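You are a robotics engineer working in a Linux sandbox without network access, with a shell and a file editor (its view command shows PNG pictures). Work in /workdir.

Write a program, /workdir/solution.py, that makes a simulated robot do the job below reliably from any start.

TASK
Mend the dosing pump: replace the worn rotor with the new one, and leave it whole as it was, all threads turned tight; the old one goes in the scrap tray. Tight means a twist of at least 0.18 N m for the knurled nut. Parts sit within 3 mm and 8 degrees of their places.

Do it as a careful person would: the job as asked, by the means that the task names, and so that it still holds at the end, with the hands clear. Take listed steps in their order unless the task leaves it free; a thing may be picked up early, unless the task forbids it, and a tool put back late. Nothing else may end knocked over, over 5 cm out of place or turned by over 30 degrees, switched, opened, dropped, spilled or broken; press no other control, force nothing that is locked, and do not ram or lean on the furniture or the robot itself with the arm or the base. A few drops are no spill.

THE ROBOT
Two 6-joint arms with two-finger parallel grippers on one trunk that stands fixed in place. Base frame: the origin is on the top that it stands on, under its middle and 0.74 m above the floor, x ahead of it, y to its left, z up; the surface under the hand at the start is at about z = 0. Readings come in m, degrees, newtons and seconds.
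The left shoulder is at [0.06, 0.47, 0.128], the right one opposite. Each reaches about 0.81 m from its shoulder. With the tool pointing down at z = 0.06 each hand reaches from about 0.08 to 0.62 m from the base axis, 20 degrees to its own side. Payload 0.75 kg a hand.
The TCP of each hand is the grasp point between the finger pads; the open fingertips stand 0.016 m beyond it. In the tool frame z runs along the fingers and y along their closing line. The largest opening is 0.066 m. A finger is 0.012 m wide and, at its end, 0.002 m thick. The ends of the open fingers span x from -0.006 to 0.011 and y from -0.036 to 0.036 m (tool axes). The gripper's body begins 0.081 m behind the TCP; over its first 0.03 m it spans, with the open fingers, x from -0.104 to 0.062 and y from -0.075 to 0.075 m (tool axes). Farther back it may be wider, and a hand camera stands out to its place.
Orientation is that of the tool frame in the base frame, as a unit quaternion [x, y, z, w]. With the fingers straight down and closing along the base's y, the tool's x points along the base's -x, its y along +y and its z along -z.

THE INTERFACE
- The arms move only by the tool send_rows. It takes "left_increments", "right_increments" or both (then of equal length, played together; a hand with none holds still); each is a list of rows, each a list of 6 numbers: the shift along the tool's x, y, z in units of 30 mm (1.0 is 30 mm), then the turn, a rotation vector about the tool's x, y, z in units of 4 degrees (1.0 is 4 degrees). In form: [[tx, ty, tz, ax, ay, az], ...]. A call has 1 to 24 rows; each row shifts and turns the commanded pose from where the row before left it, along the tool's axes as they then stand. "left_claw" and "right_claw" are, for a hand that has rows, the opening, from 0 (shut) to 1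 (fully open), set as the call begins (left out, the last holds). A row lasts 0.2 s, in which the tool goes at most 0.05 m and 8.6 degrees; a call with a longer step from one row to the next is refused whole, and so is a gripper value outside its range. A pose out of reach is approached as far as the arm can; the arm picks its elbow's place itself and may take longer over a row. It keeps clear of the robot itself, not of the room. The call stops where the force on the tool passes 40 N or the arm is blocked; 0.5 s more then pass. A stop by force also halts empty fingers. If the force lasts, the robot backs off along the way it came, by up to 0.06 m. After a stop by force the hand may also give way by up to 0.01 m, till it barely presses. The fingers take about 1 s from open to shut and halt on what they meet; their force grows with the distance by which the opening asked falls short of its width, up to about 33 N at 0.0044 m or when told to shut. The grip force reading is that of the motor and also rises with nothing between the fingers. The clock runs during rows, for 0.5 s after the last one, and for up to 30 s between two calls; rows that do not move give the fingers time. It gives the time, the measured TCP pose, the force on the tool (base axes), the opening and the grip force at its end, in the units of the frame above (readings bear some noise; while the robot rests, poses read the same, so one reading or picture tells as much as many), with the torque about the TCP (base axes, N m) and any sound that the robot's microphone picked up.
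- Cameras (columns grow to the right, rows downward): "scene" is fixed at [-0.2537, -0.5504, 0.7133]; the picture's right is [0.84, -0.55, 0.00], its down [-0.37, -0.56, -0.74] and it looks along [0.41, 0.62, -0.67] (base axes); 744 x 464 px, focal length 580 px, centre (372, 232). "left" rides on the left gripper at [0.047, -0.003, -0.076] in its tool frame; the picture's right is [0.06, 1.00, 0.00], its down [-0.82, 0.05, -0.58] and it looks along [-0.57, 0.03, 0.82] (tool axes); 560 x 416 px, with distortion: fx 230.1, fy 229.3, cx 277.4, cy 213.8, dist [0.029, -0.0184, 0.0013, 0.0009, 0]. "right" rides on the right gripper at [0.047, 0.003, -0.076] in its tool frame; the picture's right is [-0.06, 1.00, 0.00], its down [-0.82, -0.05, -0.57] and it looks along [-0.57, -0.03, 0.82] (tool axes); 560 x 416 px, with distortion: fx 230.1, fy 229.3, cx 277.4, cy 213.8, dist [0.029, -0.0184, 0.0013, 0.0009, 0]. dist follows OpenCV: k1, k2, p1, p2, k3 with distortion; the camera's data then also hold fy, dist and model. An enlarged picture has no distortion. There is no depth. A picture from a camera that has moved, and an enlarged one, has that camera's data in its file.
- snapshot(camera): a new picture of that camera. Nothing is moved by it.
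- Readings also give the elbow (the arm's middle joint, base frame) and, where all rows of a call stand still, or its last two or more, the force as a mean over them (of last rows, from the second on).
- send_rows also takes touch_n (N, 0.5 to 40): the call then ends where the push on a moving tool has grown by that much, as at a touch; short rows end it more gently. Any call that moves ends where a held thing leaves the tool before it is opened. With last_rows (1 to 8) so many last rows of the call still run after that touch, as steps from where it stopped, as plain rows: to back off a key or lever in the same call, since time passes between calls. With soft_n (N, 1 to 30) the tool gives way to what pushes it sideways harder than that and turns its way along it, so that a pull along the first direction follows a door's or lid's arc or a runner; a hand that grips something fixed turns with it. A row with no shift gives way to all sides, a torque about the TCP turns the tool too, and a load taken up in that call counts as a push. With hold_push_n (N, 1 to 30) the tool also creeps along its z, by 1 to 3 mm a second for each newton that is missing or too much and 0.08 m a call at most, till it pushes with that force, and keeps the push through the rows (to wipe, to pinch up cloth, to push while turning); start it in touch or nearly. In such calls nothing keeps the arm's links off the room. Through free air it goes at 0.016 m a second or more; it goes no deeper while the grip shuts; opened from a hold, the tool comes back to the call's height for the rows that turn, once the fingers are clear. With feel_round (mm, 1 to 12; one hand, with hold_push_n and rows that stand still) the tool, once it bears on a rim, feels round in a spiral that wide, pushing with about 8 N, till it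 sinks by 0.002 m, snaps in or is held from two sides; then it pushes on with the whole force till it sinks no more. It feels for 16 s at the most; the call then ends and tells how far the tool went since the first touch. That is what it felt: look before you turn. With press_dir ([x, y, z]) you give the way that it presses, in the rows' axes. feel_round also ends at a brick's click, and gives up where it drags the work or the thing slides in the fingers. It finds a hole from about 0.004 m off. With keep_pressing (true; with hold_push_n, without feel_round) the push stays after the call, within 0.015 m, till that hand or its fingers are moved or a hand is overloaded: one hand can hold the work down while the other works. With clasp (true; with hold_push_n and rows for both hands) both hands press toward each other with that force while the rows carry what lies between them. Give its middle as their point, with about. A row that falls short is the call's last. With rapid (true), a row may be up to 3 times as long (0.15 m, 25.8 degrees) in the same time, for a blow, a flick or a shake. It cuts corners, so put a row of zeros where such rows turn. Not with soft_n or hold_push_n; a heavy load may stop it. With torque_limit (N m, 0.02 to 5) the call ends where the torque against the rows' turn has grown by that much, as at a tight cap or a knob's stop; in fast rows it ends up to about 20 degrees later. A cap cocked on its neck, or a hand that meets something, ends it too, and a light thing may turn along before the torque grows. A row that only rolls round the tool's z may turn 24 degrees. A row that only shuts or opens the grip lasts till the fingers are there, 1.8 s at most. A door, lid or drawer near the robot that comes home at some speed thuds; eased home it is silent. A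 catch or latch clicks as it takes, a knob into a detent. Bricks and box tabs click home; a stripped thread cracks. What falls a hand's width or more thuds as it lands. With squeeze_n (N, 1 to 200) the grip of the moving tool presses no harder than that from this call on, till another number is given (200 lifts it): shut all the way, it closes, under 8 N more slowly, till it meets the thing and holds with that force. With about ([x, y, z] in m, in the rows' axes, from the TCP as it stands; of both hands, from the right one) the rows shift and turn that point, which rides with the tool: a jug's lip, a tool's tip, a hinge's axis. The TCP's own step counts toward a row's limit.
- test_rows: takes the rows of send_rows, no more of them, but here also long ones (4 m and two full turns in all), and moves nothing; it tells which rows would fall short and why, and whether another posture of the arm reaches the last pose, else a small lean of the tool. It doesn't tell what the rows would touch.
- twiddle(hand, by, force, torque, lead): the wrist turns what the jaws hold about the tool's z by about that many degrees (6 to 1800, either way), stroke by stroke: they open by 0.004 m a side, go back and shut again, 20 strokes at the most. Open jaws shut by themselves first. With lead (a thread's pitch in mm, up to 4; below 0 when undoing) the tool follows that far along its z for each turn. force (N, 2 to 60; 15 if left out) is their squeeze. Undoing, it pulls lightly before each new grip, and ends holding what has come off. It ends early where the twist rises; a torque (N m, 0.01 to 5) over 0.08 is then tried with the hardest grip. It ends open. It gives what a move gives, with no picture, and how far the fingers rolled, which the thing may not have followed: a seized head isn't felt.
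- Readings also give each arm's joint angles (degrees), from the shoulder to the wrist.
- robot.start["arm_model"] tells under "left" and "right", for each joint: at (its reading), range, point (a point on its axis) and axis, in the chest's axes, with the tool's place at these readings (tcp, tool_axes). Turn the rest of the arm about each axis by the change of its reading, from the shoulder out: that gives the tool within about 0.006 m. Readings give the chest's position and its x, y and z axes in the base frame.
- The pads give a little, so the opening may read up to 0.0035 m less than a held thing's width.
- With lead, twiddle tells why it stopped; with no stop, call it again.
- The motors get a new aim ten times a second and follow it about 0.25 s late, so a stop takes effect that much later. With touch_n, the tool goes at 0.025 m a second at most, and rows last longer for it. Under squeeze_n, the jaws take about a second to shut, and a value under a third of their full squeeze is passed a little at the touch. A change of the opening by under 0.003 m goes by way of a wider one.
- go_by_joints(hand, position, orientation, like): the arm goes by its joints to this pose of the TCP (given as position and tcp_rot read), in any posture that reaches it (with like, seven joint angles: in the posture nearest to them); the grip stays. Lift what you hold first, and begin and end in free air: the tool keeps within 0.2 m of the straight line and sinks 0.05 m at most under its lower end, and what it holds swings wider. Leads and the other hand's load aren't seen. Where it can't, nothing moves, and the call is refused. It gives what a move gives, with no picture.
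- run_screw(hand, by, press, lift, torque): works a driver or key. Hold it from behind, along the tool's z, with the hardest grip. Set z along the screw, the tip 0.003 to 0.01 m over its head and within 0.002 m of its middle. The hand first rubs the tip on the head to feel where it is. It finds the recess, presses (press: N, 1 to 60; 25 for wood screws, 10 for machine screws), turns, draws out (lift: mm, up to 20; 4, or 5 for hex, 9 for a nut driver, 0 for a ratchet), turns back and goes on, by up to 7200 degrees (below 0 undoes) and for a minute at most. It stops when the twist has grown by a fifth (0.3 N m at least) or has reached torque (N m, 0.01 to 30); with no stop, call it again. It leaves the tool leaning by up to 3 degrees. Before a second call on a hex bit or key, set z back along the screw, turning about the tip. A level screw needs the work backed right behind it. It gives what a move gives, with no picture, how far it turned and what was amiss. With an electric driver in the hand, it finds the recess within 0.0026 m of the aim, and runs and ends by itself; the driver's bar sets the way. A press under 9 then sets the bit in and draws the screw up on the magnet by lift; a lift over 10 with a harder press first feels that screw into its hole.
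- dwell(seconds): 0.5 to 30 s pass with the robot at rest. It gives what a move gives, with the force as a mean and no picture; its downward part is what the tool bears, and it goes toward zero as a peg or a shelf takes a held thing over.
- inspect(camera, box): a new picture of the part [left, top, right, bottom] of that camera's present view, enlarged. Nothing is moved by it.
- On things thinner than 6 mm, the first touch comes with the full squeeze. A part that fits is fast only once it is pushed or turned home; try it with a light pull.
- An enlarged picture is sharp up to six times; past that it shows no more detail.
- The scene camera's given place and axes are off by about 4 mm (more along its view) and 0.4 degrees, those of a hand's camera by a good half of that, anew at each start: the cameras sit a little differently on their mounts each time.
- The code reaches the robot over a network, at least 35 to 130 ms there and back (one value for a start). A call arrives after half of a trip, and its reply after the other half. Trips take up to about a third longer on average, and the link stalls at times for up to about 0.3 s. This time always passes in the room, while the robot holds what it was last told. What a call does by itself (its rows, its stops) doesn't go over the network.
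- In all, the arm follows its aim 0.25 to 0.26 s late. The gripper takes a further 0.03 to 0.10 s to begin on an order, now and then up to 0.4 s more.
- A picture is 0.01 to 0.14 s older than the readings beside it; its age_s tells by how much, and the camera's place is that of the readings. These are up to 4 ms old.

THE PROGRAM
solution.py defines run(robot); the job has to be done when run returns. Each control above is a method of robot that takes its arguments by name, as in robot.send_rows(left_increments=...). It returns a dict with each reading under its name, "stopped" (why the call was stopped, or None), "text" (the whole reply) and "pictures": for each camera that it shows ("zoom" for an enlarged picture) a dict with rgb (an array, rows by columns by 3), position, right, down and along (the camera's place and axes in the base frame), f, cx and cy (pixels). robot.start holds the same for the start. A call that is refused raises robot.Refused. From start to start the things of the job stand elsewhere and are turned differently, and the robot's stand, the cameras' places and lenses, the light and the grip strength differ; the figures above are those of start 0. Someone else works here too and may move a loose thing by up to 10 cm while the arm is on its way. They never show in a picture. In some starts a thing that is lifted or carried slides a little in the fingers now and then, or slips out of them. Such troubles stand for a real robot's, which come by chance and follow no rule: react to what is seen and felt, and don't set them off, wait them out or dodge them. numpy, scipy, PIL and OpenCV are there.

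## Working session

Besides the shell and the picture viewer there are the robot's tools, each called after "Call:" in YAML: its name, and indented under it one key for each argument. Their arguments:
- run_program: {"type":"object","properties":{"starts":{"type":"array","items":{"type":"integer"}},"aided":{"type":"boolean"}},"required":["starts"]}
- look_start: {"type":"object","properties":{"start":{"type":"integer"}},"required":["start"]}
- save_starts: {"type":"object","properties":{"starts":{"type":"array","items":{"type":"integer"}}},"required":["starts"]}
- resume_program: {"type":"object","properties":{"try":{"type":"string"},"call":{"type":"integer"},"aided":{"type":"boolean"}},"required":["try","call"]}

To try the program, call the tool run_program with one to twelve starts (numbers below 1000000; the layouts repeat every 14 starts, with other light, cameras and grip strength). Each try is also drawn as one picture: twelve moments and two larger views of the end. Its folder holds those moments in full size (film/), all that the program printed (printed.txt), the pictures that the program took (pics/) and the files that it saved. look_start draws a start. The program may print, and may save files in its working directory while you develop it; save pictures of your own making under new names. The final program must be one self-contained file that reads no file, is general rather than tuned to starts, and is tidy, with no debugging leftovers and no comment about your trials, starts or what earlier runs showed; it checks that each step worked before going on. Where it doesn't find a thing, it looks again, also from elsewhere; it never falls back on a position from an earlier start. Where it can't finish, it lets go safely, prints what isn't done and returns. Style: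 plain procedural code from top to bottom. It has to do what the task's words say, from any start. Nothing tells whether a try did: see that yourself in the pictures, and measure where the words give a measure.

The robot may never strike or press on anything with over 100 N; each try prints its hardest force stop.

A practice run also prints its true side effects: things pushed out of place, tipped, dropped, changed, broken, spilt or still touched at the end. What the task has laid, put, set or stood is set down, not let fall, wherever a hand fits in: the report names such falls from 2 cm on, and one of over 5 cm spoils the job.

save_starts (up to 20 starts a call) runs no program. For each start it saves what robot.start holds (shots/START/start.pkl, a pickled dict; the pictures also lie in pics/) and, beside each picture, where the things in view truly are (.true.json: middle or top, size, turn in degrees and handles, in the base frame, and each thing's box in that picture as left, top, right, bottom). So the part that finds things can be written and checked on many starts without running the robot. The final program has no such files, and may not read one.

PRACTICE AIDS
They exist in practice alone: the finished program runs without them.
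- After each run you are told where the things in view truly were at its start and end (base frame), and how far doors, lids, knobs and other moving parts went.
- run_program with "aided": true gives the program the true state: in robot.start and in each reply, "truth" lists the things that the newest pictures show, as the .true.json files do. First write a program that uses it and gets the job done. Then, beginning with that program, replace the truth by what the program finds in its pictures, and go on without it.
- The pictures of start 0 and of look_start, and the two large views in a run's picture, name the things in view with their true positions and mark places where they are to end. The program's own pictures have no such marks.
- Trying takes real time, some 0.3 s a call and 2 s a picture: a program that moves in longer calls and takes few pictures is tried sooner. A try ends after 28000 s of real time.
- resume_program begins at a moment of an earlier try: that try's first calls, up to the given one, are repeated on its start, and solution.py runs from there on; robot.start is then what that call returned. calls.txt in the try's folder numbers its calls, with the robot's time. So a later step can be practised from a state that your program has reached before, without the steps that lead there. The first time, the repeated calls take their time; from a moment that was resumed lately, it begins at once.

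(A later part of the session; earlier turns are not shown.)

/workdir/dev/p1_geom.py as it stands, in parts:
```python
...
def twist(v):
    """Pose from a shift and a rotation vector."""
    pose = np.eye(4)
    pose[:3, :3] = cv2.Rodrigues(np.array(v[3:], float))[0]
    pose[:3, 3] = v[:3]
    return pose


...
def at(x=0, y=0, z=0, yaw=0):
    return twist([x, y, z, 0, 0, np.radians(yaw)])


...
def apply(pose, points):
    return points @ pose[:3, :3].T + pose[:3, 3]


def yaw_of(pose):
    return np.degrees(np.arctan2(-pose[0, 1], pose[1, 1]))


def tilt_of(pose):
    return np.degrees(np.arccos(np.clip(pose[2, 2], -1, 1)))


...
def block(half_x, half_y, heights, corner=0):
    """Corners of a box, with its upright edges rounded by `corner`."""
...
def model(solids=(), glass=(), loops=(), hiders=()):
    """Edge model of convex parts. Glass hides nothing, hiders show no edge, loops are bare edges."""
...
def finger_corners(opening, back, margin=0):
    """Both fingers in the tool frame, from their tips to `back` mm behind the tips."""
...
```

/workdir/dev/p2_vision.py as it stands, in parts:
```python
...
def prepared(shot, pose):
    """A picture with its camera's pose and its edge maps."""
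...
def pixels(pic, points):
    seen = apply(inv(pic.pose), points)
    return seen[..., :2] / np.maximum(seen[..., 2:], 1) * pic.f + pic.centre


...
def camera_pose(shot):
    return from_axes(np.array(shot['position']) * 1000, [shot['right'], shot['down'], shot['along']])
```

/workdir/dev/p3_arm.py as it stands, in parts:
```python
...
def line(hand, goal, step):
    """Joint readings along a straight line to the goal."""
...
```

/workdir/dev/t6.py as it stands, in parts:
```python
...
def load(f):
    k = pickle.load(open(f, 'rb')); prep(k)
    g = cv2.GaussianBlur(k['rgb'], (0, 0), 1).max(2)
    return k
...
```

View /workdir/start0/pics/000_scene.png

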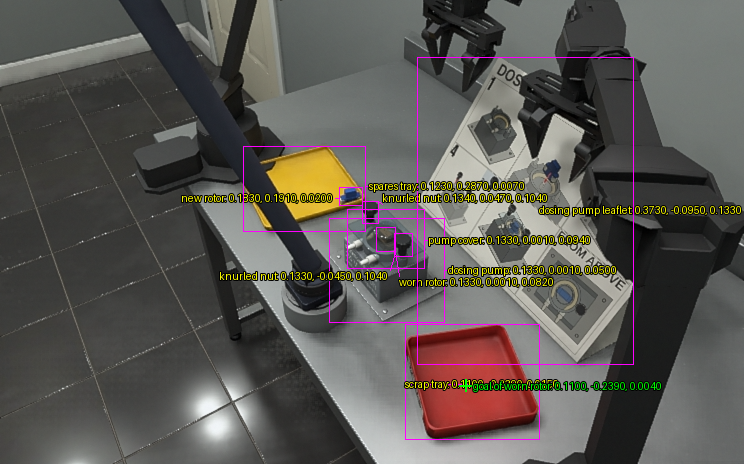

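```bash
cd /workdir; cat dev/x4.py dev/x6.py dev/x7.py dev/x8.py dev/x11.py dev/lib0.py; cat shots/0/pics/000_scene.true.json; ls shots/0/pics; cat mont.py
```

```text
def run(robot):
    robot = Spy(robot)
    cell = restore(robot, '/workdir/runs/009_start0/ck_k11.pkl')
    L, R = cell.hands
    def meas():
        pic = look(L, apply(cell.pump, PUMP.corners), 40 if L.measured_at is None else 8); T0 = tool_pose(L)
        say('meas', measure_hand(L, pic), round(D.found.score, 2), fmt(tool_pose(L)), tool_pose(L)[:3, 3] - T0[:3, 3], 'pump', fmt(cell.pump))
        return pic
    def snap(tag, pts, margin=15):
        pic = look(L, pts, margin); keep(pic, tag, tool=tool_pose(L), q=L.q, pump=cell.pump, opening=L.opening); return pic
    def tr(): say([(t['name'], t['centre'], t['yaw'], t['tilt']) for t in D.reply['truth'] if t['name'] in ('knurled nut', 'pump cover', 'dosing pump', 'worn rotor')])
    for part, spot in zip(cell.parts, [(200, 125), (150, 135)]):
        def goal(yaw, z): return at(*(cell.pump @ part.seat)[:2, 3], 116 + z, yaw) @ DOWN
        if part is cell.parts[1]:
            move(L, goal(-125, 50)); meas(); settle(L, goal(-125, 25)); move(L, goal(-125, 0), step=5); meas()
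            for k in range(11):
                z = k * 0.57
                c = D.calls; ok = settle(L, goal(-125, z), 0.7); c = D.calls - c; T0 = tool_pose(L)
                r = roll(L, -205, 0, squeeze=200 if k == 0 else 10); T1 = tool_pose(L); f = r['left_wrist_force'], r['left_moment'], L.opening, r['left_grasp_force']
                r = roll(L, 205, 35)
                say(k, ok, c, T0[:3, 3] - goal(0, z)[:3, 3], T1[:3, 3] - T0[:3, 3], f)
            cell.pump_doubt = spread(1.5, 0, 0, 1); part.seat = at(46, 0, 94); meas(); tr()
        move(L, goal(0, 6)); settle(L, goal(0, 6)); meas(); settle(L, goal(0, 6))
        set_claw(L, 0, 15); T0 = tool_pose(L); grasp = inv(T0) @ cell.pump @ at(part.seat[0, 3], 0, 94)
        snap('nutgrip', apply(T0 @ grasp, NUT.corners)); tr()
        r = move(L, goal(0, 30), step=4); say('lifted', fmt(tool_pose(L)), r['left_wrist_force'], L.opening)
        part.seated = False
        snap('nutlift', apply(tool_pose(L) @ grasp, NUT.corners)); tr()
        h = T0[2, 3] - 94
        move(L, at(*spot, 150) @ DOWN); meas(); move(L, at(*spot, h + 12) @ DOWN); settle(L, at(*spot, h + 8) @ DOWN)
        snap('nutlow', apply(tool_pose(L) @ grasp, NUT.corners)); tr()
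        for dz in (4, 0, -2, -4):
            r = move(L, at(*spot, h + dz) @ DOWN, step=2); say(dz, tool_pose(L)[:3, 3] - [*spot, h], r['left_wrist_force'])
        set_claw(L, 40); snap('nutdown', apply(at(*spot, 0), NUT.corners)); tr()
        move(L, at(*spot, h + 40) @ DOWN, step=8); snap('nutabove', apply(at(*spot, 0), NUT.corners)); tr()
        move(L, at(*spot, 170) @ DOWN)
        checkpoint(cell, 'nut')
    px, py = cell.pump[:2, 3]
    set_claw(L, 66)
    for dx, dy, z, yaw in [(-10, 0, 200, 0), (0, 0, 150, 0), (0, 0, 150, 85), (0, 0, 150, -90), (30, 0, 140, 0), (0, 30, 140, -45)]:
        move(L, at(px + dx, py + dy, z, yaw) @ DOWN); meas(); snap('cover', apply(cell.pump @ at(z=84), block(57, 38, [0, 20])), 6)
    checkpoint(cell, 'nuts_off')
def run(robot):
    robot = Spy(robot)
    cell = restore(robot, '/workdir/runs/012_start0/ck_open.pkl')
    L, R = cell.hands
    H = R
    def meas():
        pic = look(H, apply(cell.pump, PUMP.corners), 40 if H.measured_at is None else 8); T0 = tool_pose(H)
        say('meas', measure_hand(H, pic), round(D.found.score, 2), fmt(tool_pose(H)), tool_pose(H)[:3, 3] - T0[:3, 3], 'pump', fmt(cell.pump))
        return pic
    def snap(tag, pts, margin=15):
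        pic = look(H, pts, margin); keep(pic, tag, tool=tool_pose(H), q=H.q, pump=cell.pump, opening=H.opening); return pic
    def tr(): say([(t['name'], t.get('centre'), t['yaw'], t.get('tilt')) for t in D.reply['truth'] if t['name'] in ('dosing pump', 'worn rotor', 'new rotor')])
    px, py = cell.pump[:2, 3]
    move(L, at(px, py + 30, 200) @ DOWN); move(L, at(200, 300, 230) @ DOWN)
    move(R, at(px, py - 100, 250) @ DOWN); move(R, at(px - 10, py, 215) @ DOWN)
    say('mount', measure_mount(R), D.found.score); meas()
    def goal(z, yaw=180): return cell.pump @ at(z=z, yaw=yaw) @ DOWN
    set_claw(R, 30)
    move(R, goal(170, 135)); meas(); move(R, goal(135)); meas(); settle(R, goal(120)); move(R, goal(100), step=5); settle(R, goal(100)); meas(); settle(R, goal(100))
    C = block(22, 8, [0, 31])
    snap('rotpre', apply(cell.pump @ at(z=66), C), 6)
    set_claw(R, 0, 200); T0 = tool_pose(R); grasp = inv(T0) @ cell.pump @ at(z=66); say(R.opening, D.reply['right_grasp_force'], fmt(T0))
    snap('rotgrip', apply(T0 @ grasp, C), 6); tr()
    r = move(R, goal(135), step=3); say('lifted', fmt(tool_pose(R)), r['right_wrist_force'], R.opening)
    snap('rotlift', apply(tool_pose(R) @ grasp, C), 6); tr()
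    h = T0[2, 3] - 66 + 4; spot = (110, -225)
    move(R, at(*spot, 150) @ DOWN); meas(); snap('tray', apply(at(110, -239, 0, -113), block(75, 75, [0, 30]))); move(R, at(*spot, h + 12) @ DOWN)
    say(tool_pose(R)[:3, 3] - [*spot, h], D.reply['right_wrist_force'])
    r = move(R, at(*spot, h - 6) @ DOWN, step=1, touch_n=8); say(tool_pose(R)[:3, 3] - [*spot, h], r['right_wrist_force']); tr()
    set_claw(R, 30); snap('rotdown', apply(tool_pose(R) @ grasp, C)); tr()
    move(R, at(*spot, 170) @ DOWN)
    set_claw(R, 66)
    for dx, dy, z, yaw in [(-10, 0, 200, 0), (0, 0, 125, 0), (0, 0, 125, 90), (0, 0, 125, -80), (30, 0, 125, 0), (0, -30, 125, 45)]:
        move(R, at(px + dx, py + dy, z, yaw) @ DOWN); meas(); snap('empty', apply(cell.pump @ at(z=64), block(30, 30, [0, 20])), 6)
    move(R, at(px, py - 30, 200) @ DOWN); move(R, at(200, -300, 230) @ DOWN)
    checkpoint(cell, 'empty')
def run(robot):
    robot = Spy(robot)
    cell = restore(robot, '/workdir/runs/013_start0/ck_empty.pkl')
    L, R = cell.hands
    H = L; G = Record(grasp=None, shape=None)
    def meas():
        pic = look(H, apply(cell.pump, PUMP.corners), 8); T0 = tool_pose(H)
        if G.grasp is not None: pic.hiders += placed(G.shape, T0 @ G.grasp)
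        say('meas', measure_hand(H, pic), round(D.found.score, 2), fmt(tool_pose(H)), tool_pose(H)[:3, 3] - T0[:3, 3], 'pump', fmt(cell.pump))
    def tr(): say([(t['name'], t.get('centre'), t['yaw'], t.get('tilt')) for t in D.reply['truth'] if t['name'] in ('dosing pump', 'new rotor')])
    def find(shape, pose, doubt, reach=4):
        pic = look(H, apply(pose, shape.corners), 15)
        f = search(pic, [(shape, at())], [pose], reach, doubt); say('found', round(f.score, 2), fmt(f.pose), untwist(inv(pose) @ f.pose) * [1, 1, 1, 57, 57, 57], np.sqrt(np.diag(f.doubt)) * [1, 1, 1, 57, 57, 57]); return f.pose
    N = at(183, 191, 4, -15)
    set_claw(L, 30); move(L, at(z=130) @ N @ DOWN); meas(); move(L, at(z=60) @ N @ DOWN)
    N = find(ROTOR, N, spread(3, 1, 0.5, 4)); N = at(*N[:3, 3], yaw_of(N))
    g = N @ at(z=34) @ DOWN
    settle(L, at(z=22) @ g, 1); move(L, g, step=5); settle(L, g); N = find(ROTOR, N, spread(1, 1, 0.5, 1))
    set_claw(L, 0); G.shape = ROTOR; G.grasp = inv(tool_pose(L)) @ N; say(L.opening)
    move(L, at(z=40) @ g, step=5)
    def regrasp(): G.grasp = inv(tool_pose(L)) @ find(ROTOR, tool_pose(L) @ G.grasp, spread(1.5, 1.5, 3, 3), 2); say('grasp', fmt(G.grasp))
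    regrasp()
    def goal(z, dx=0, dy=0, yaw=0): return cell.pump @ at(dx, dy, z, yaw) @ inv(G.grasp)
    move(L, at(z=130) @ g); move(L, goal(130)); meas(); move(L, goal(95), step=8); meas(); regrasp()
    checkpoint(cell, 'rot')
    for dx, dy, yaw in [(0, 0, 0), (0, 0.7, 0), (0, -0.7, 0), (1.3, 0, 0), (0, 1.3, 0), (0, -1.3, 0), (0, 0, 5), (0, 0, -10), (0, 2, 0), (2.2, 0, 0)]:
        cell.pump_doubt = spread(1, 0, 0, 0.7)
        move(L, goal(83, dx, dy, yaw), step=4); meas(); regrasp(); c = D.calls
        ok = settle(L, goal(82, dx, dy, yaw), 0.35)
        def rel(): return untwist(inv(cell.pump) @ tool_pose(L) @ G.grasp) * [1, 1, 1, 57.3, 57.3, 57.3]
        say('TRY', dx, dy, yaw, ok, D.calls - c, rel(), D.reply['left_wrist_force'])
        r = move(L, goal(77, dx, dy, yaw), step=1, touch_n=12); say(' ->', rel(), r['left_wrist_force'])
        if not r['stopped']: r = move(L, goal(62, dx, dy, yaw), step=1, touch_n=12); say(' ->', rel(), r['left_wrist_force'])
        tr()
        move(L, at(z=84 - rel()[2]) @ tool_pose(L), step=3)
def run(robot):
    robot = Spy(robot)
    cell = restore(robot, '/workdir/runs/013_start0/ck_empty.pkl')
    L, R = cell.hands
    move(L, at(133, 100, 200) @ DOWN); move(L, at(133, 0, 140, -90) @ DOWN)
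    p0 = np.array(D.reply['left_position'])
    def show(tag, r): print(tag, ((r['left_position'] - p0) * 1000).round(1), r['left_joint angles'], r['left_wrist_force'], r['left_moment'])
    for k in range(8): show('z1', send(L, [[0] * 6]))
    for k in range(5): show('z8', send(L, [[0] * 6] * 8))
    for k in range(4): show('dw', robot.dwell(seconds=0.5))
    for k in range(8): show('tiny', send(L, [[0, 0, 1e-4 * (-1) ** k, 0, 0, 0]]))
    for k in range(8): show('0.1', send(L, [[0, 0, 0.1 / 30 * (-1) ** k, 0, 0, 0]]))
def run(robot):
    robot = Spy(robot)
    cell = restore(robot, '/workdir/runs/018_start0/ck_nut.pkl')
    L, R = cell.hands; L.aim = L.q; seat = at(46, 0, 88)
    def meas():
        pic = look(L, apply(cell.pump, PUMP.corners), 8); T0 = tool_pose(L); pic.hiders += placed(NUT, cell.pump @ seat)
        ok = measure_hand(L, pic); say('  meas', ok, round(D.found.score, 2), tool_pose(L)[:3, 3] - T0[:3, 3], fmt(cell.pump))
    def tr(): return [(t.get('centre'), t['yaw']) for t in D.reply['truth'] if t['name'] in ('dosing pump', 'knurled nut') and t['centre'][2] > 0.04]
    def goal(yaw, z): return at(*(cell.pump @ seat)[:2, 3], 116 + z, yaw) @ DOWN
    cell.pump_doubt = spread(2, 0, 0, 1); meas(); settle(L, goal(80, 0), 0.7, 6)
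    roll(L, 130, 0); roll(L, -130, 36); meas(); settle(L, goal(80, 0), 0.7, 6); set_claw(L, 0); q0 = L.q[5]; T0 = tool_pose(L)
    for k in range(44):
        r = send(L, [[0, 0, 0, 0, 0, 2.5 if k < 4 else 1]] + [[0] * 6] * 2)
        print(k, round(np.degrees(L.q[5] - q0), 1), r['left_moment'], r['left_wrist_force'], round(L.opening, 1), r['left_grasp_force'], (tool_pose(L) - T0)[:3, 3].round(1), tr(), r.get('sound', ''))
        if L.opening < 15: break
    print(r['text'])
import numpy as np, time, pickle
from scipy.spatial.transform import Rotation as Rot
from PIL import Image
np.set_printoptions(precision=4,suppress=True,linewidth=160)
DOWN=np.diag([-1.,1,-1])
def down(yaw): return Rot.from_euler('z',yaw,degrees=True).as_matrix()@DOWN
def pose(r,h): return np.array(r[h+'_position']),Rot.from_quat(r[h+'_tcp_rot']).as_matrix()
def rows_to(p0,R0,p1,R1,step=0.03,ang=6):
    rv=Rot.from_matrix(R0.T@R1).as_rotvec()
    n=int(max(1,np.ceil(np.linalg.norm(p1-p0)/step),np.ceil(np.degrees(np.linalg.norm(rv))/ang)))
    out=[];R=R0
    for i in range(n):
        out.append(list(R.T@(p1-p0)/n/0.03)+list(np.degrees(rv)/n/4))
        R=R@Rot.from_rotvec(rv/n).as_matrix()
    return [[float(x) for x in r] for r in out]
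def thing(r,name): return [t for t in r['truth'] if t['name']==name and 'centre' in t]
class Arm:
    def __init__(s,start,h):
        m=start['arm_model'][h]; idx=[0,1,3,4,5,6]
        s.q0=np.radians(np.array(m['at'])[idx]); s.pt=np.array(m['point'])[idx]+start['chest position']
        s.ax=np.array(m['axis'])[idx]; s.ax/=np.linalg.norm(s.ax,axis=1)[:,None]
        s.p0=np.array(m['tcp'])+start['chest position']; s.R0=Rot.from_matrix(np.array(m['tool_axes']).T).as_matrix()
        s.lim=np.radians(np.array(m['range'])[idx])
    def fk(s,q):
        R=np.eye(3);t=np.zeros(3);A=[];P=[]
        for i in range(6):
            A.append(R@s.ax[i]);P.append(R@s.pt[i]+t)
            r=Rot.from_rotvec(s.ax[i]*(q[i]-s.q0[i])).as_matrix()
            t=t+R@(s.pt[i]-r@s.pt[i]);R=R@r
        p=R@s.p0+t;A=np.array(A);P=np.array(P)
        return p,R@s.R0,np.vstack([np.cross(A,p-P).T,A.T])
    def ik(s,p,R,q):
        q=np.array(q,float)
        for i in range(50):
            a,B,J=s.fk(q); e=np.r_[p-a,Rot.from_matrix(R@B.T).as_rotvec()]
            if np.abs(e).max()<1e-7: break
            d=np.linalg.solve(J.T@J+1e-7*np.eye(6),J.T@e); q+=d*min(1,0.3/np.abs(d).max())
        return q
def joints(r,h): return np.radians(np.array(r[h+'_joint angles'])[[0,1,3,4,5,6]])
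{"time_s": 0.0, "things": [{"name": "dosing pump", "centre": [0.133, 0.001, 0.05], "size": [0.17, 0.12, 0.1], "yaw": -91.0, "tilt": 0, "foot_top_z": [0.0, 0.1], "box": [329, 218, 444, 322]}, {"name": "new rotor", "centre": [0.183, 0.191, 0.02], "size": [0.043, 0.016, 0.031], "yaw": -15.0, "tilt": 0, "foot_top_z": [0.004, 0.035], "box": [339, 187, 362, 205]}, {"name": "pump cover", "centre": [0.133, 0.001, 0.094], "size": [0.114, 0.076, 0.02], "yaw": -91.0, "tilt": 0, "foot_top_z": [0.084, 0.104], "box": [347, 209, 424, 268]}, {"name": "knurled nut", "centre": [0.134, 0.047, 0.104], "size": [0.026, 0.026, 0.032], "yaw": -91.0, "tilt": 0, "foot_top_z": [0.088, 0.119], "box": [362, 201, 378, 223]}, {"name": "knurled nut", "centre": [0.133, -0.045, 0.104], "size": [0.026, 0.026, 0.032], "yaw": -91.0, "tilt": 0, "foot_top_z": [0.088, 0.119], "box": [394, 233, 412, 256]}, {"name": "worn rotor", "centre": [0.133, 0.001, 0.082], "size": [0.043, 0.016, 0.031], "yaw": -91.0, "tilt": 0, "foot_top_z": [0.066, 0.097], "box": [376, 227, 395, 251]}, {"name": "scrap tray", "top": [0.11, -0.239, 0.004], "size": [0.136, 0.136], "yaw": -113.0}, {"name": "dosing pump leaflet", "centre": [0.373, -0.095, 0.133], "size": [0.42, 0.193, 0.265], "yaw": -93.0, "tilt": 0, "foot_top_z": [0.0, 0.265], "box": [417, 57, 633, 364]}, {"name": "scrap tray", "centre": [0.11, -0.239, 0.015], "size": [0.15, 0.15, 0.03], "yaw": -113.0, "tilt": 0, "foot_top_z": [0.0, 0.03], "box": [405, 324, 539, 439]}, {"name": "spares tray", "centre": [0.123, 0.287, 0.007], "size": [0.2, 0.2, 0.014], "yaw": -98.0, "tilt": 0, "foot_top_z": [0.0, 0.014], "box": [243, 146, 365, 231]}]}000_left.json
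000_left.png
000_left.true.json
000_right.json
000_right.png
000_right.true.json
000_scene.json
000_scene.png
000_scene.true.json
import sys
from PIL import Image
def mont(files,out,cols=2,scale=1.0):
    ims=[Image.open(f).convert('RGB') for f in files]
    if scale!=1: ims=[i.resize((int(i.width*scale),int(i.height*scale)),Image.LANCZOS) for i in ims]
    w=max(i.width for i in ims);h=max(i.height for i in ims)
    rows=(len(ims)+cols-1)//cols
    W=Image.new('RGB',(w*cols,h*rows))
    for k,im in enumerate(ims): W.paste(im,((k%cols)*w,(k//cols)*h))
    W.save(out)
if __name__=='__main__':
    mont(sys.argv[4:],sys.argv[1],int(sys.argv[2]),float(sys.argv[3]))
```

```bash
cd /workdir; python3 mont.py m1.png 4 0.5 $(for i in 1 2 3 4 5 6 7 8 9 10 11 12 13 14 15 16; do echo shots/$i/pics/000_scene.png; done); python3 mont.py m2.png 4 0.5 $(for i in 17 18 19 20 21 22 23 24 25 26 27 29 31 34 38 40; do echo shots/$i/pics/000_scene.png; done)
python3 - <<'E'
import json,pickle,numpy as np
for s in list(range(28))+[29,31,34,38,40,45]:
    T=json.load(open(f'/workdir/shots/{s}/pics/000_scene.true.json'))['things']
    st=pickle.load(open(f'/workdir/shots/{s}/start.pkl','rb'))
    p=st['pictures']['scene']
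    o=f"{s} cam {np.round(p['position'],2)} f{p['f']:.0f} "
    if s<14:
      for t in T:
        if 'centre' in t and t['name'] in('dosing pump','new rotor','scrap tray','spares tray','dosing pump leaflet'): o+=f" {t['name'][-7:]}:({t['centre'][0]*1000:.0f},{t['centre'][1]*1000:.0f},{t['yaw']:.0f})"
    print(o, np.round(st['left_position'],2),np.round(st['right_position'],2))
E
```

```text
0 cam [-0.25 -0.55  0.71] f580  ng pump:(133,1,-91) w rotor:(183,191,-15) leaflet:(373,-95,-93) ap tray:(110,-239,-113) es tray:(123,287,-98) [0.34 0.11 0.26] [ 0.32 -0.14  0.24]
1 cam [-0.35 -0.5   0.92] f626  ng pump:(160,123,-86) w rotor:(63,103,-84) es tray:(250,378,-67) ap tray:(147,-176,-104) [0.36 0.42 0.31] [ 0.4  -0.47  0.2 ]
2 cam [-0.3   0.58  0.63] f613  ng pump:(155,2,-87) w rotor:(130,276,-150) leaflet:(394,-37,-91) ap tray:(163,-217,-108) es tray:(109,272,-99) [0.32 0.14 0.24] [ 0.33 -0.11  0.24]
3 cam [ 0.36 -0.39  0.88] f537  ng pump:(162,21,76) ap tray:(81,266,100) es tray:(88,-266,104) [0.31 0.18 0.3 ] [ 0.35 -0.06  0.24]
4 cam [-0.33 -0.7   1.  ] f637  ng pump:(165,-5,-91) w rotor:(183,172,94) leaflet:(408,-62,-96) ap tray:(154,-222,-89) es tray:(156,247,-96) [0.34 0.09 0.24] [ 0.3  -0.18  0.24]
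5 cam [-0.28 -0.62  0.63] f557  ng pump:(153,1,-72) w rotor:(147,226,-155) leaflet:(390,-90,-78) ap tray:(127,-257,-79) es tray:(81,257,-93) [0.28 0.08 0.29] [ 0.31 -0.17  0.24]
6 cam [-0.55  0.93  0.87] f637  ng pump:(118,-117,-92) w rotor:(139,131,121) ap tray:(243,-354,-118) [0.4  0.47 0.2 ] [ 0.4  -0.47  0.2 ]
7 cam [-0.25  0.53  0.74] f596  ng pump:(150,32,-80) w rotor:(178,308,-164) leaflet:(404,-22,-83) es tray:(148,256,-83) ap tray:(180,-251,-97) [0.35 0.23 0.24] [ 0.34 -0.1   0.24]
8 cam [-0.17 -0.41  0.86] f521  ng pump:(163,-18,-114) w rotor:(174,333,113) leaflet:(411,52,-94) es tray:(144,253,-69) ap tray:(76,-226,-82) [0.34 0.11 0.24] [ 0.32 -0.14  0.24]
9 cam [-0.26 -0.61  0.7 ] f628  ng pump:(134,8,-97) w rotor:(67,208,94) leaflet:(395,41,-87) ap tray:(176,-238,-90) es tray:(95,279,-68) [0.31 0.17 0.27] [ 0.32 -0.15  0.24]
10 cam [ 0.71 -1.13  1.18] f637  ng pump:(157,36,79) w rotor:(38,-274,145) ap tray:(64,274,97) es tray:(103,-258,111) [0.31 0.17 0.24] [ 0.35 -0.07  0.24]
11 cam [-0.34 -0.46  0.71] f625  ng pump:(153,19,-60) w rotor:(191,245,-132) leaflet:(392,-63,-93) ap tray:(142,-216,-115) es tray:(119,278,-91) [0.34 0.24 0.24] [ 0.27 -0.09  0.29]
12 cam [0.42 0.67 0.59] f637  ng pump:(120,39,91) w rotor:(122,-251,137) ap tray:(120,231,90) es tray:(129,-247,71) [0.28 0.22 0.3 ] [ 0.35 -0.07  0.24]
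13 cam [-0.46  0.63  0.99] f637  ng pump:(130,16,-86) w rotor:(84,215,-177) leaflet:(376,-95,-91) es tray:(148,277,-84) ap tray:(163,-269,-92) [0.31 0.18 0.24] [ 0.26 -0.12  0.29]
14 cam [-0.4  -0.64  1.05] f637  [0.33 0.12 0.24] [ 0.31 -0.17  0.24]
15 cam [-0.25 -0.74  0.76] f627  [0.33 0.36 0.33] [ 0.4  -0.47  0.2 ]
16 cam [-0.18  0.62  0.69] f585  [0.3  0.19 0.31] [ 0.27 -0.09  0.29]
17 cam [ 0.58 -0.54  0.6 ] f637  [0.29 0.2  0.31] [ 0.28 -0.08  0.29]
18 cam [-0.4   0.74  0.82] f637  [0.28 0.08 0.28] [ 0.31 -0.16  0.24]
19 cam [-0.34  0.38  0.72] f637  [0.34 0.1  0.24] [ 0.31 -0.16  0.24]
20 cam [-0.22  0.64  0.86] f633  [0.4  0.47 0.2 ] [ 0.4  -0.47  0.2 ]
21 cam [-0.18  0.45  0.85] f554  [0.3  0.18 0.29] [ 0.34 -0.08  0.24]
22 cam [-0.64 -0.57  0.94] f637  [0.28 0.09 0.28] [ 0.34 -0.11  0.26]
23 cam [-0.7   0.77  1.31] f637  [0.32 0.14 0.24] [ 0.27 -0.09  0.29]
24 cam [ 0.59 -0.79  0.98] f637  [0.36 0.27 0.25] [ 0.29 -0.03  0.24]
25 cam [-0.54 -0.98  1.24] f637  [0.32 0.14 0.24] [ 0.34 -0.1   0.26]
26 cam [0.51 0.72 1.04] f637  [0.28 0.21 0.31] [ 0.35 -0.07  0.24]
27 cam [-0.32  0.35  0.8 ] f534  [0.31 0.16 0.24] [ 0.27 -0.11  0.29]
29 cam [-0.25  0.63  0.71] f637  [0.27 0.32 0.35] [ 0.4  -0.47  0.2 ]
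31 cam [0.41 0.69 1.16] f637  [0.35 0.23 0.24] [ 0.34 -0.08  0.24]
34 cam [-0.22  0.75  0.73] f636  [0.4  0.47 0.2 ] [ 0.4  -0.47  0.2 ]
38 cam [ 0.49 -0.98  0.8 ] f637  [0.34 0.25 0.27] [ 0.35 -0.06  0.24]
40 cam [ 0.47 -0.64  1.1 ] f637  [0.3  0.19 0.3 ] [ 0.35 -0.05  0.24]
45 cam [0.86 1.17 1.06] f637  [0.35 0.22 0.24] [ 0.34 -0.11  0.24]
```

View /workdir/m1.png

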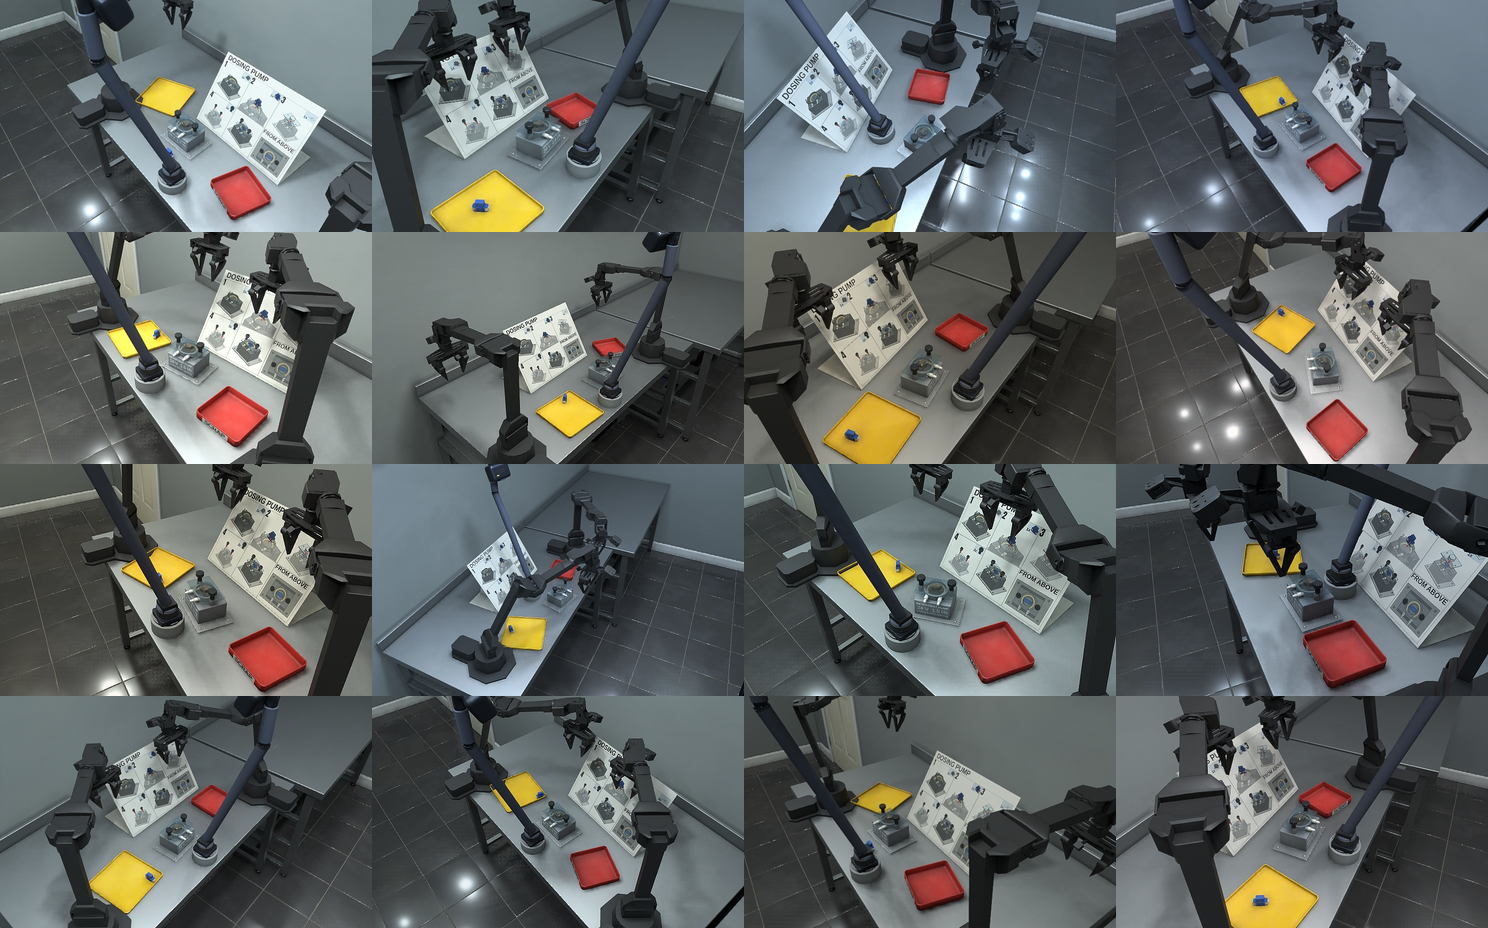

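View /workdir/m2.png

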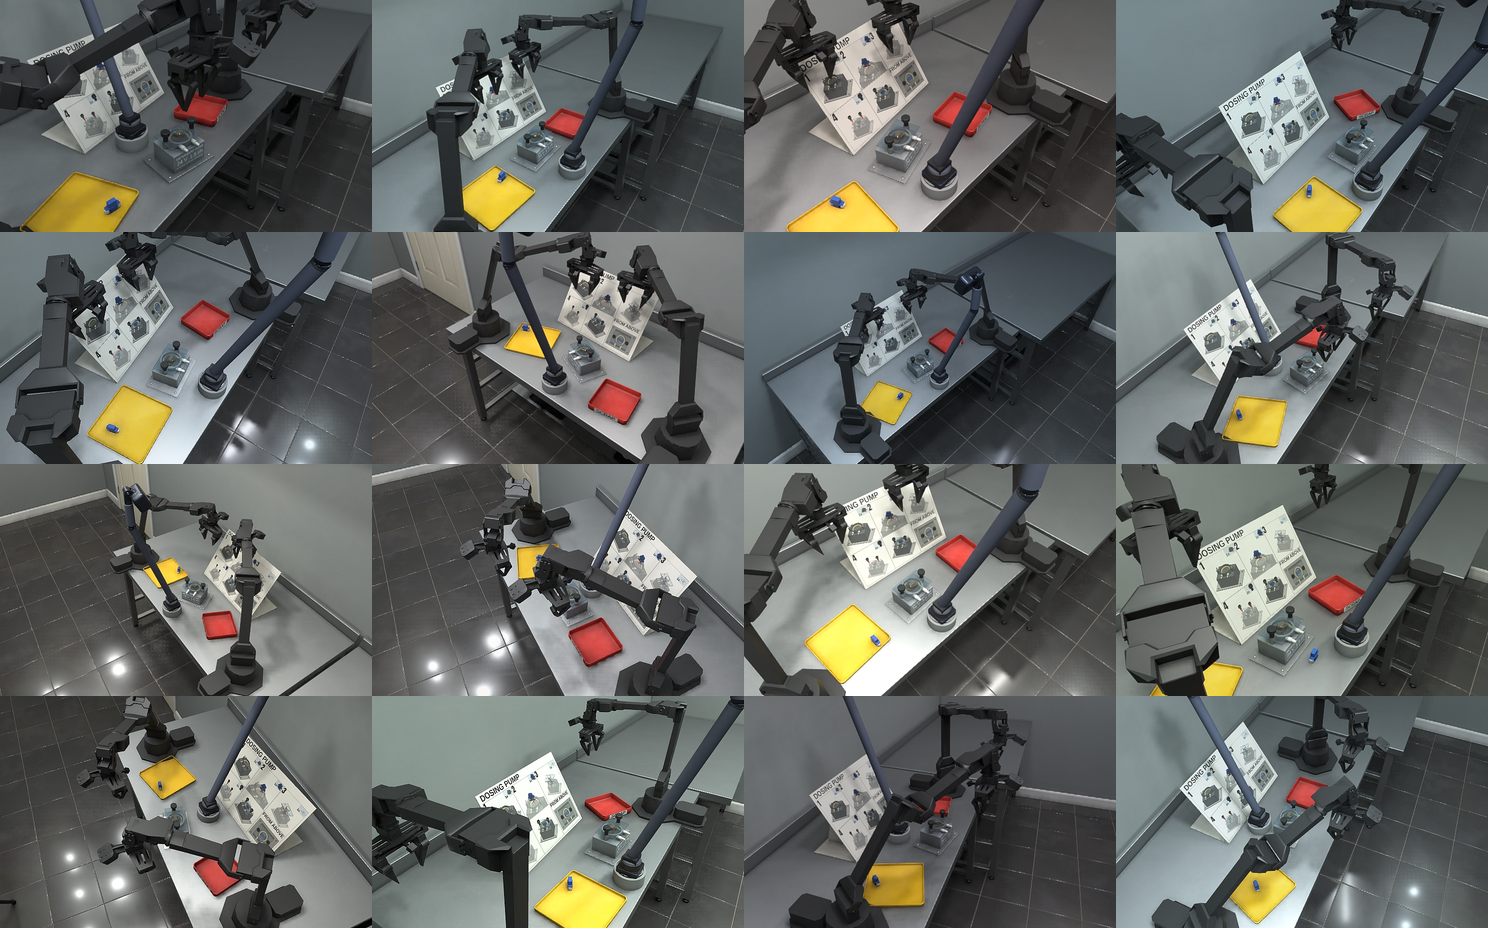

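```bash
cd /workdir/dev; cat > lib.py <<'E'
import glob,json,pickle,time
for f in sorted(glob.glob('/workdir/dev/p[0-9]_*.py')): exec(compile(open(f).read(),f,'exec'))
np.set_printoptions(precision=2, suppress=True, linewidth=170)
STARTS=list(range(28))+[29,31,34,38,40,45]
def shot(s): return pickle.load(open(f'/workdir/shots/{s}/start.pkl','rb'))
def layout(s):
    out={}
    for k in STARTS:
        if k%14==s%14:
            for cam in ('scene','left','right'):
                for t in json.load(open(f'/workdir/shots/{k}/pics/000_{cam}.true.json'))['things']:
                    if 'centre' in t: out[t['name']]=at(t['centre'][0]*1000,t['centre'][1]*1000,t['foot_top_z'][0]*1000,t['yaw'])
    return out
def draw(im,pic,shape,pose,col=(255,0,0),k=1):
    for a,b in pixels(pic,apply(pose,shape.ends)): cv2.line(im,tuple(((a+.5)*k).round().astype(int).tolist()),tuple(((b+.5)*k).round().astype(int).tolist()),col,1)
def fmt(T): return f'[{T[0,3]:.1f} {T[1,3]:.1f} {T[2,3]:.1f} yaw {yaw_of(T):.1f} tilt {min(tilt_of(T),180-tilt_of(T)):.1f}]'
E
cat > t8.py <<'E'
exec(open('lib.py').read())
for s in range(14): print(s,{k[-7:]:fmt(v) for k,v in layout(s).items() if k in('dosing pump leaflet','spares tray','new rotor')})
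tiles=[]
B=model([block(83,75,[-111,-81])+[-21,0,0]])
for s,h in [(3,'right'),(17,'left'),(12,'left'),(11,'right'),(27,'right'),(29,'right'),(19,'right'),(26,'right')]:
    st=shot(s); p=st['pictures']['scene']; pic=prepared(p,camera_pose(p))
    T=twist(np.r_[np.array(st[h+'_position'])*1000,Rotation.from_quat(st[h+'_tcp_rot']).as_rotvec()])
    im=cv2.resize((255*(pic.rgb/255)**.55).astype(np.uint8),None,fx=2,fy=2,interpolation=cv2.INTER_CUBIC); draw(im,pic,B,T,k=2); draw(im,pic,model(finger_corners(66,60)),T,(0,255,0),k=2)
    c=(pixels(pic,apply(T,np.array([-20,0,-80])))*2).astype(int); im=cv2.copyMakeBorder(im,300,300,300,300,0)
    tiles.append(im[c[1]+100:c[1]+500,c[0]+100:c[0]+500])
cv2.imwrite('../m1.png',np.vstack([np.hstack(tiles[:4]),np.hstack(tiles[4:])])[...,::-1])
E
python3 t8.py
```

```text
0 {'w rotor': '[183.0 191.0 4.0 yaw -15.0 tilt 0.0]', 'leaflet': '[373.0 -95.0 0.0 yaw -93.0 tilt 0.0]', 'es tray': '[123.0 287.0 0.0 yaw -98.0 tilt 0.0]'}
1 {'w rotor': '[63.0 103.0 0.0 yaw -84.0 tilt 0.0]', 'es tray': '[250.0 378.0 0.0 yaw -67.0 tilt 0.0]', 'leaflet': '[364.0 -24.0 0.0 yaw -89.0 tilt 0.0]'}
2 {'w rotor': '[130.0 276.0 4.0 yaw -150.0 tilt 0.0]', 'leaflet': '[394.0 -37.0 0.0 yaw -91.0 tilt 0.0]', 'es tray': '[109.0 272.0 0.0 yaw -99.0 tilt 0.0]'}
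3 {'es tray': '[88.0 -266.0 0.0 yaw 104.0 tilt 0.0]', 'w rotor': '[141.0 -222.0 4.0 yaw 77.0 tilt 0.0]'}
4 {'w rotor': '[183.0 173.0 4.0 yaw 94.0 tilt 0.0]', 'leaflet': '[408.0 -62.0 0.0 yaw -96.0 tilt 0.0]', 'es tray': '[156.0 247.0 0.0 yaw -96.0 tilt 0.0]'}
5 {'w rotor': '[147.0 226.0 4.0 yaw -155.0 tilt 0.0]', 'leaflet': '[390.0 -90.0 0.0 yaw -78.0 tilt 0.0]', 'es tray': '[81.0 257.0 0.0 yaw -93.0 tilt 0.0]'}
6 {'w rotor': '[139.0 131.0 4.0 yaw 121.0 tilt 0.0]'}
7 {'w rotor': '[178.0 308.0 4.0 yaw -164.0 tilt 0.0]', 'leaflet': '[404.0 -21.0 0.0 yaw -83.0 tilt 0.0]', 'es tray': '[148.0 256.0 0.0 yaw -83.0 tilt 0.0]'}
8 {'w rotor': '[174.0 333.0 4.0 yaw 113.0 tilt 0.0]', 'leaflet': '[411.0 52.0 0.0 yaw -94.0 tilt 0.0]', 'es tray': '[144.0 253.0 0.0 yaw -69.0 tilt 0.0]'}
9 {'w rotor': '[67.0 208.0 4.0 yaw 94.0 tilt 0.0]', 'leaflet': '[395.0 41.0 0.0 yaw -87.0 tilt 0.0]', 'es tray': '[95.0 279.0 0.0 yaw -68.0 tilt 0.0]'}
10 {'w rotor': '[38.0 -274.0 4.0 yaw 145.0 tilt 0.0]', 'es tray': '[103.0 -258.0 0.0 yaw 111.0 tilt 0.0]'}
11 {'w rotor': '[191.0 245.0 4.0 yaw -132.0 tilt 0.0]', 'leaflet': '[392.0 -63.0 0.0 yaw -93.0 tilt 0.0]', 'es tray': '[119.0 278.0 0.0 yaw -91.0 tilt 0.0]'}
12 {'w rotor': '[122.0 -251.0 4.0 yaw 137.0 tilt 0.0]', 'es tray': '[129.0 -247.0 0.0 yaw 71.0 tilt 0.0]'}
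13 {'w rotor': '[84.0 215.0 4.0 yaw -177.0 tilt 0.0]', 'leaflet': '[376.0 -95.0 0.0 yaw -91.0 tilt 0.0]', 'es tray': '[148.0 277.0 0.0 yaw -84.0 tilt 0.0]'}
```

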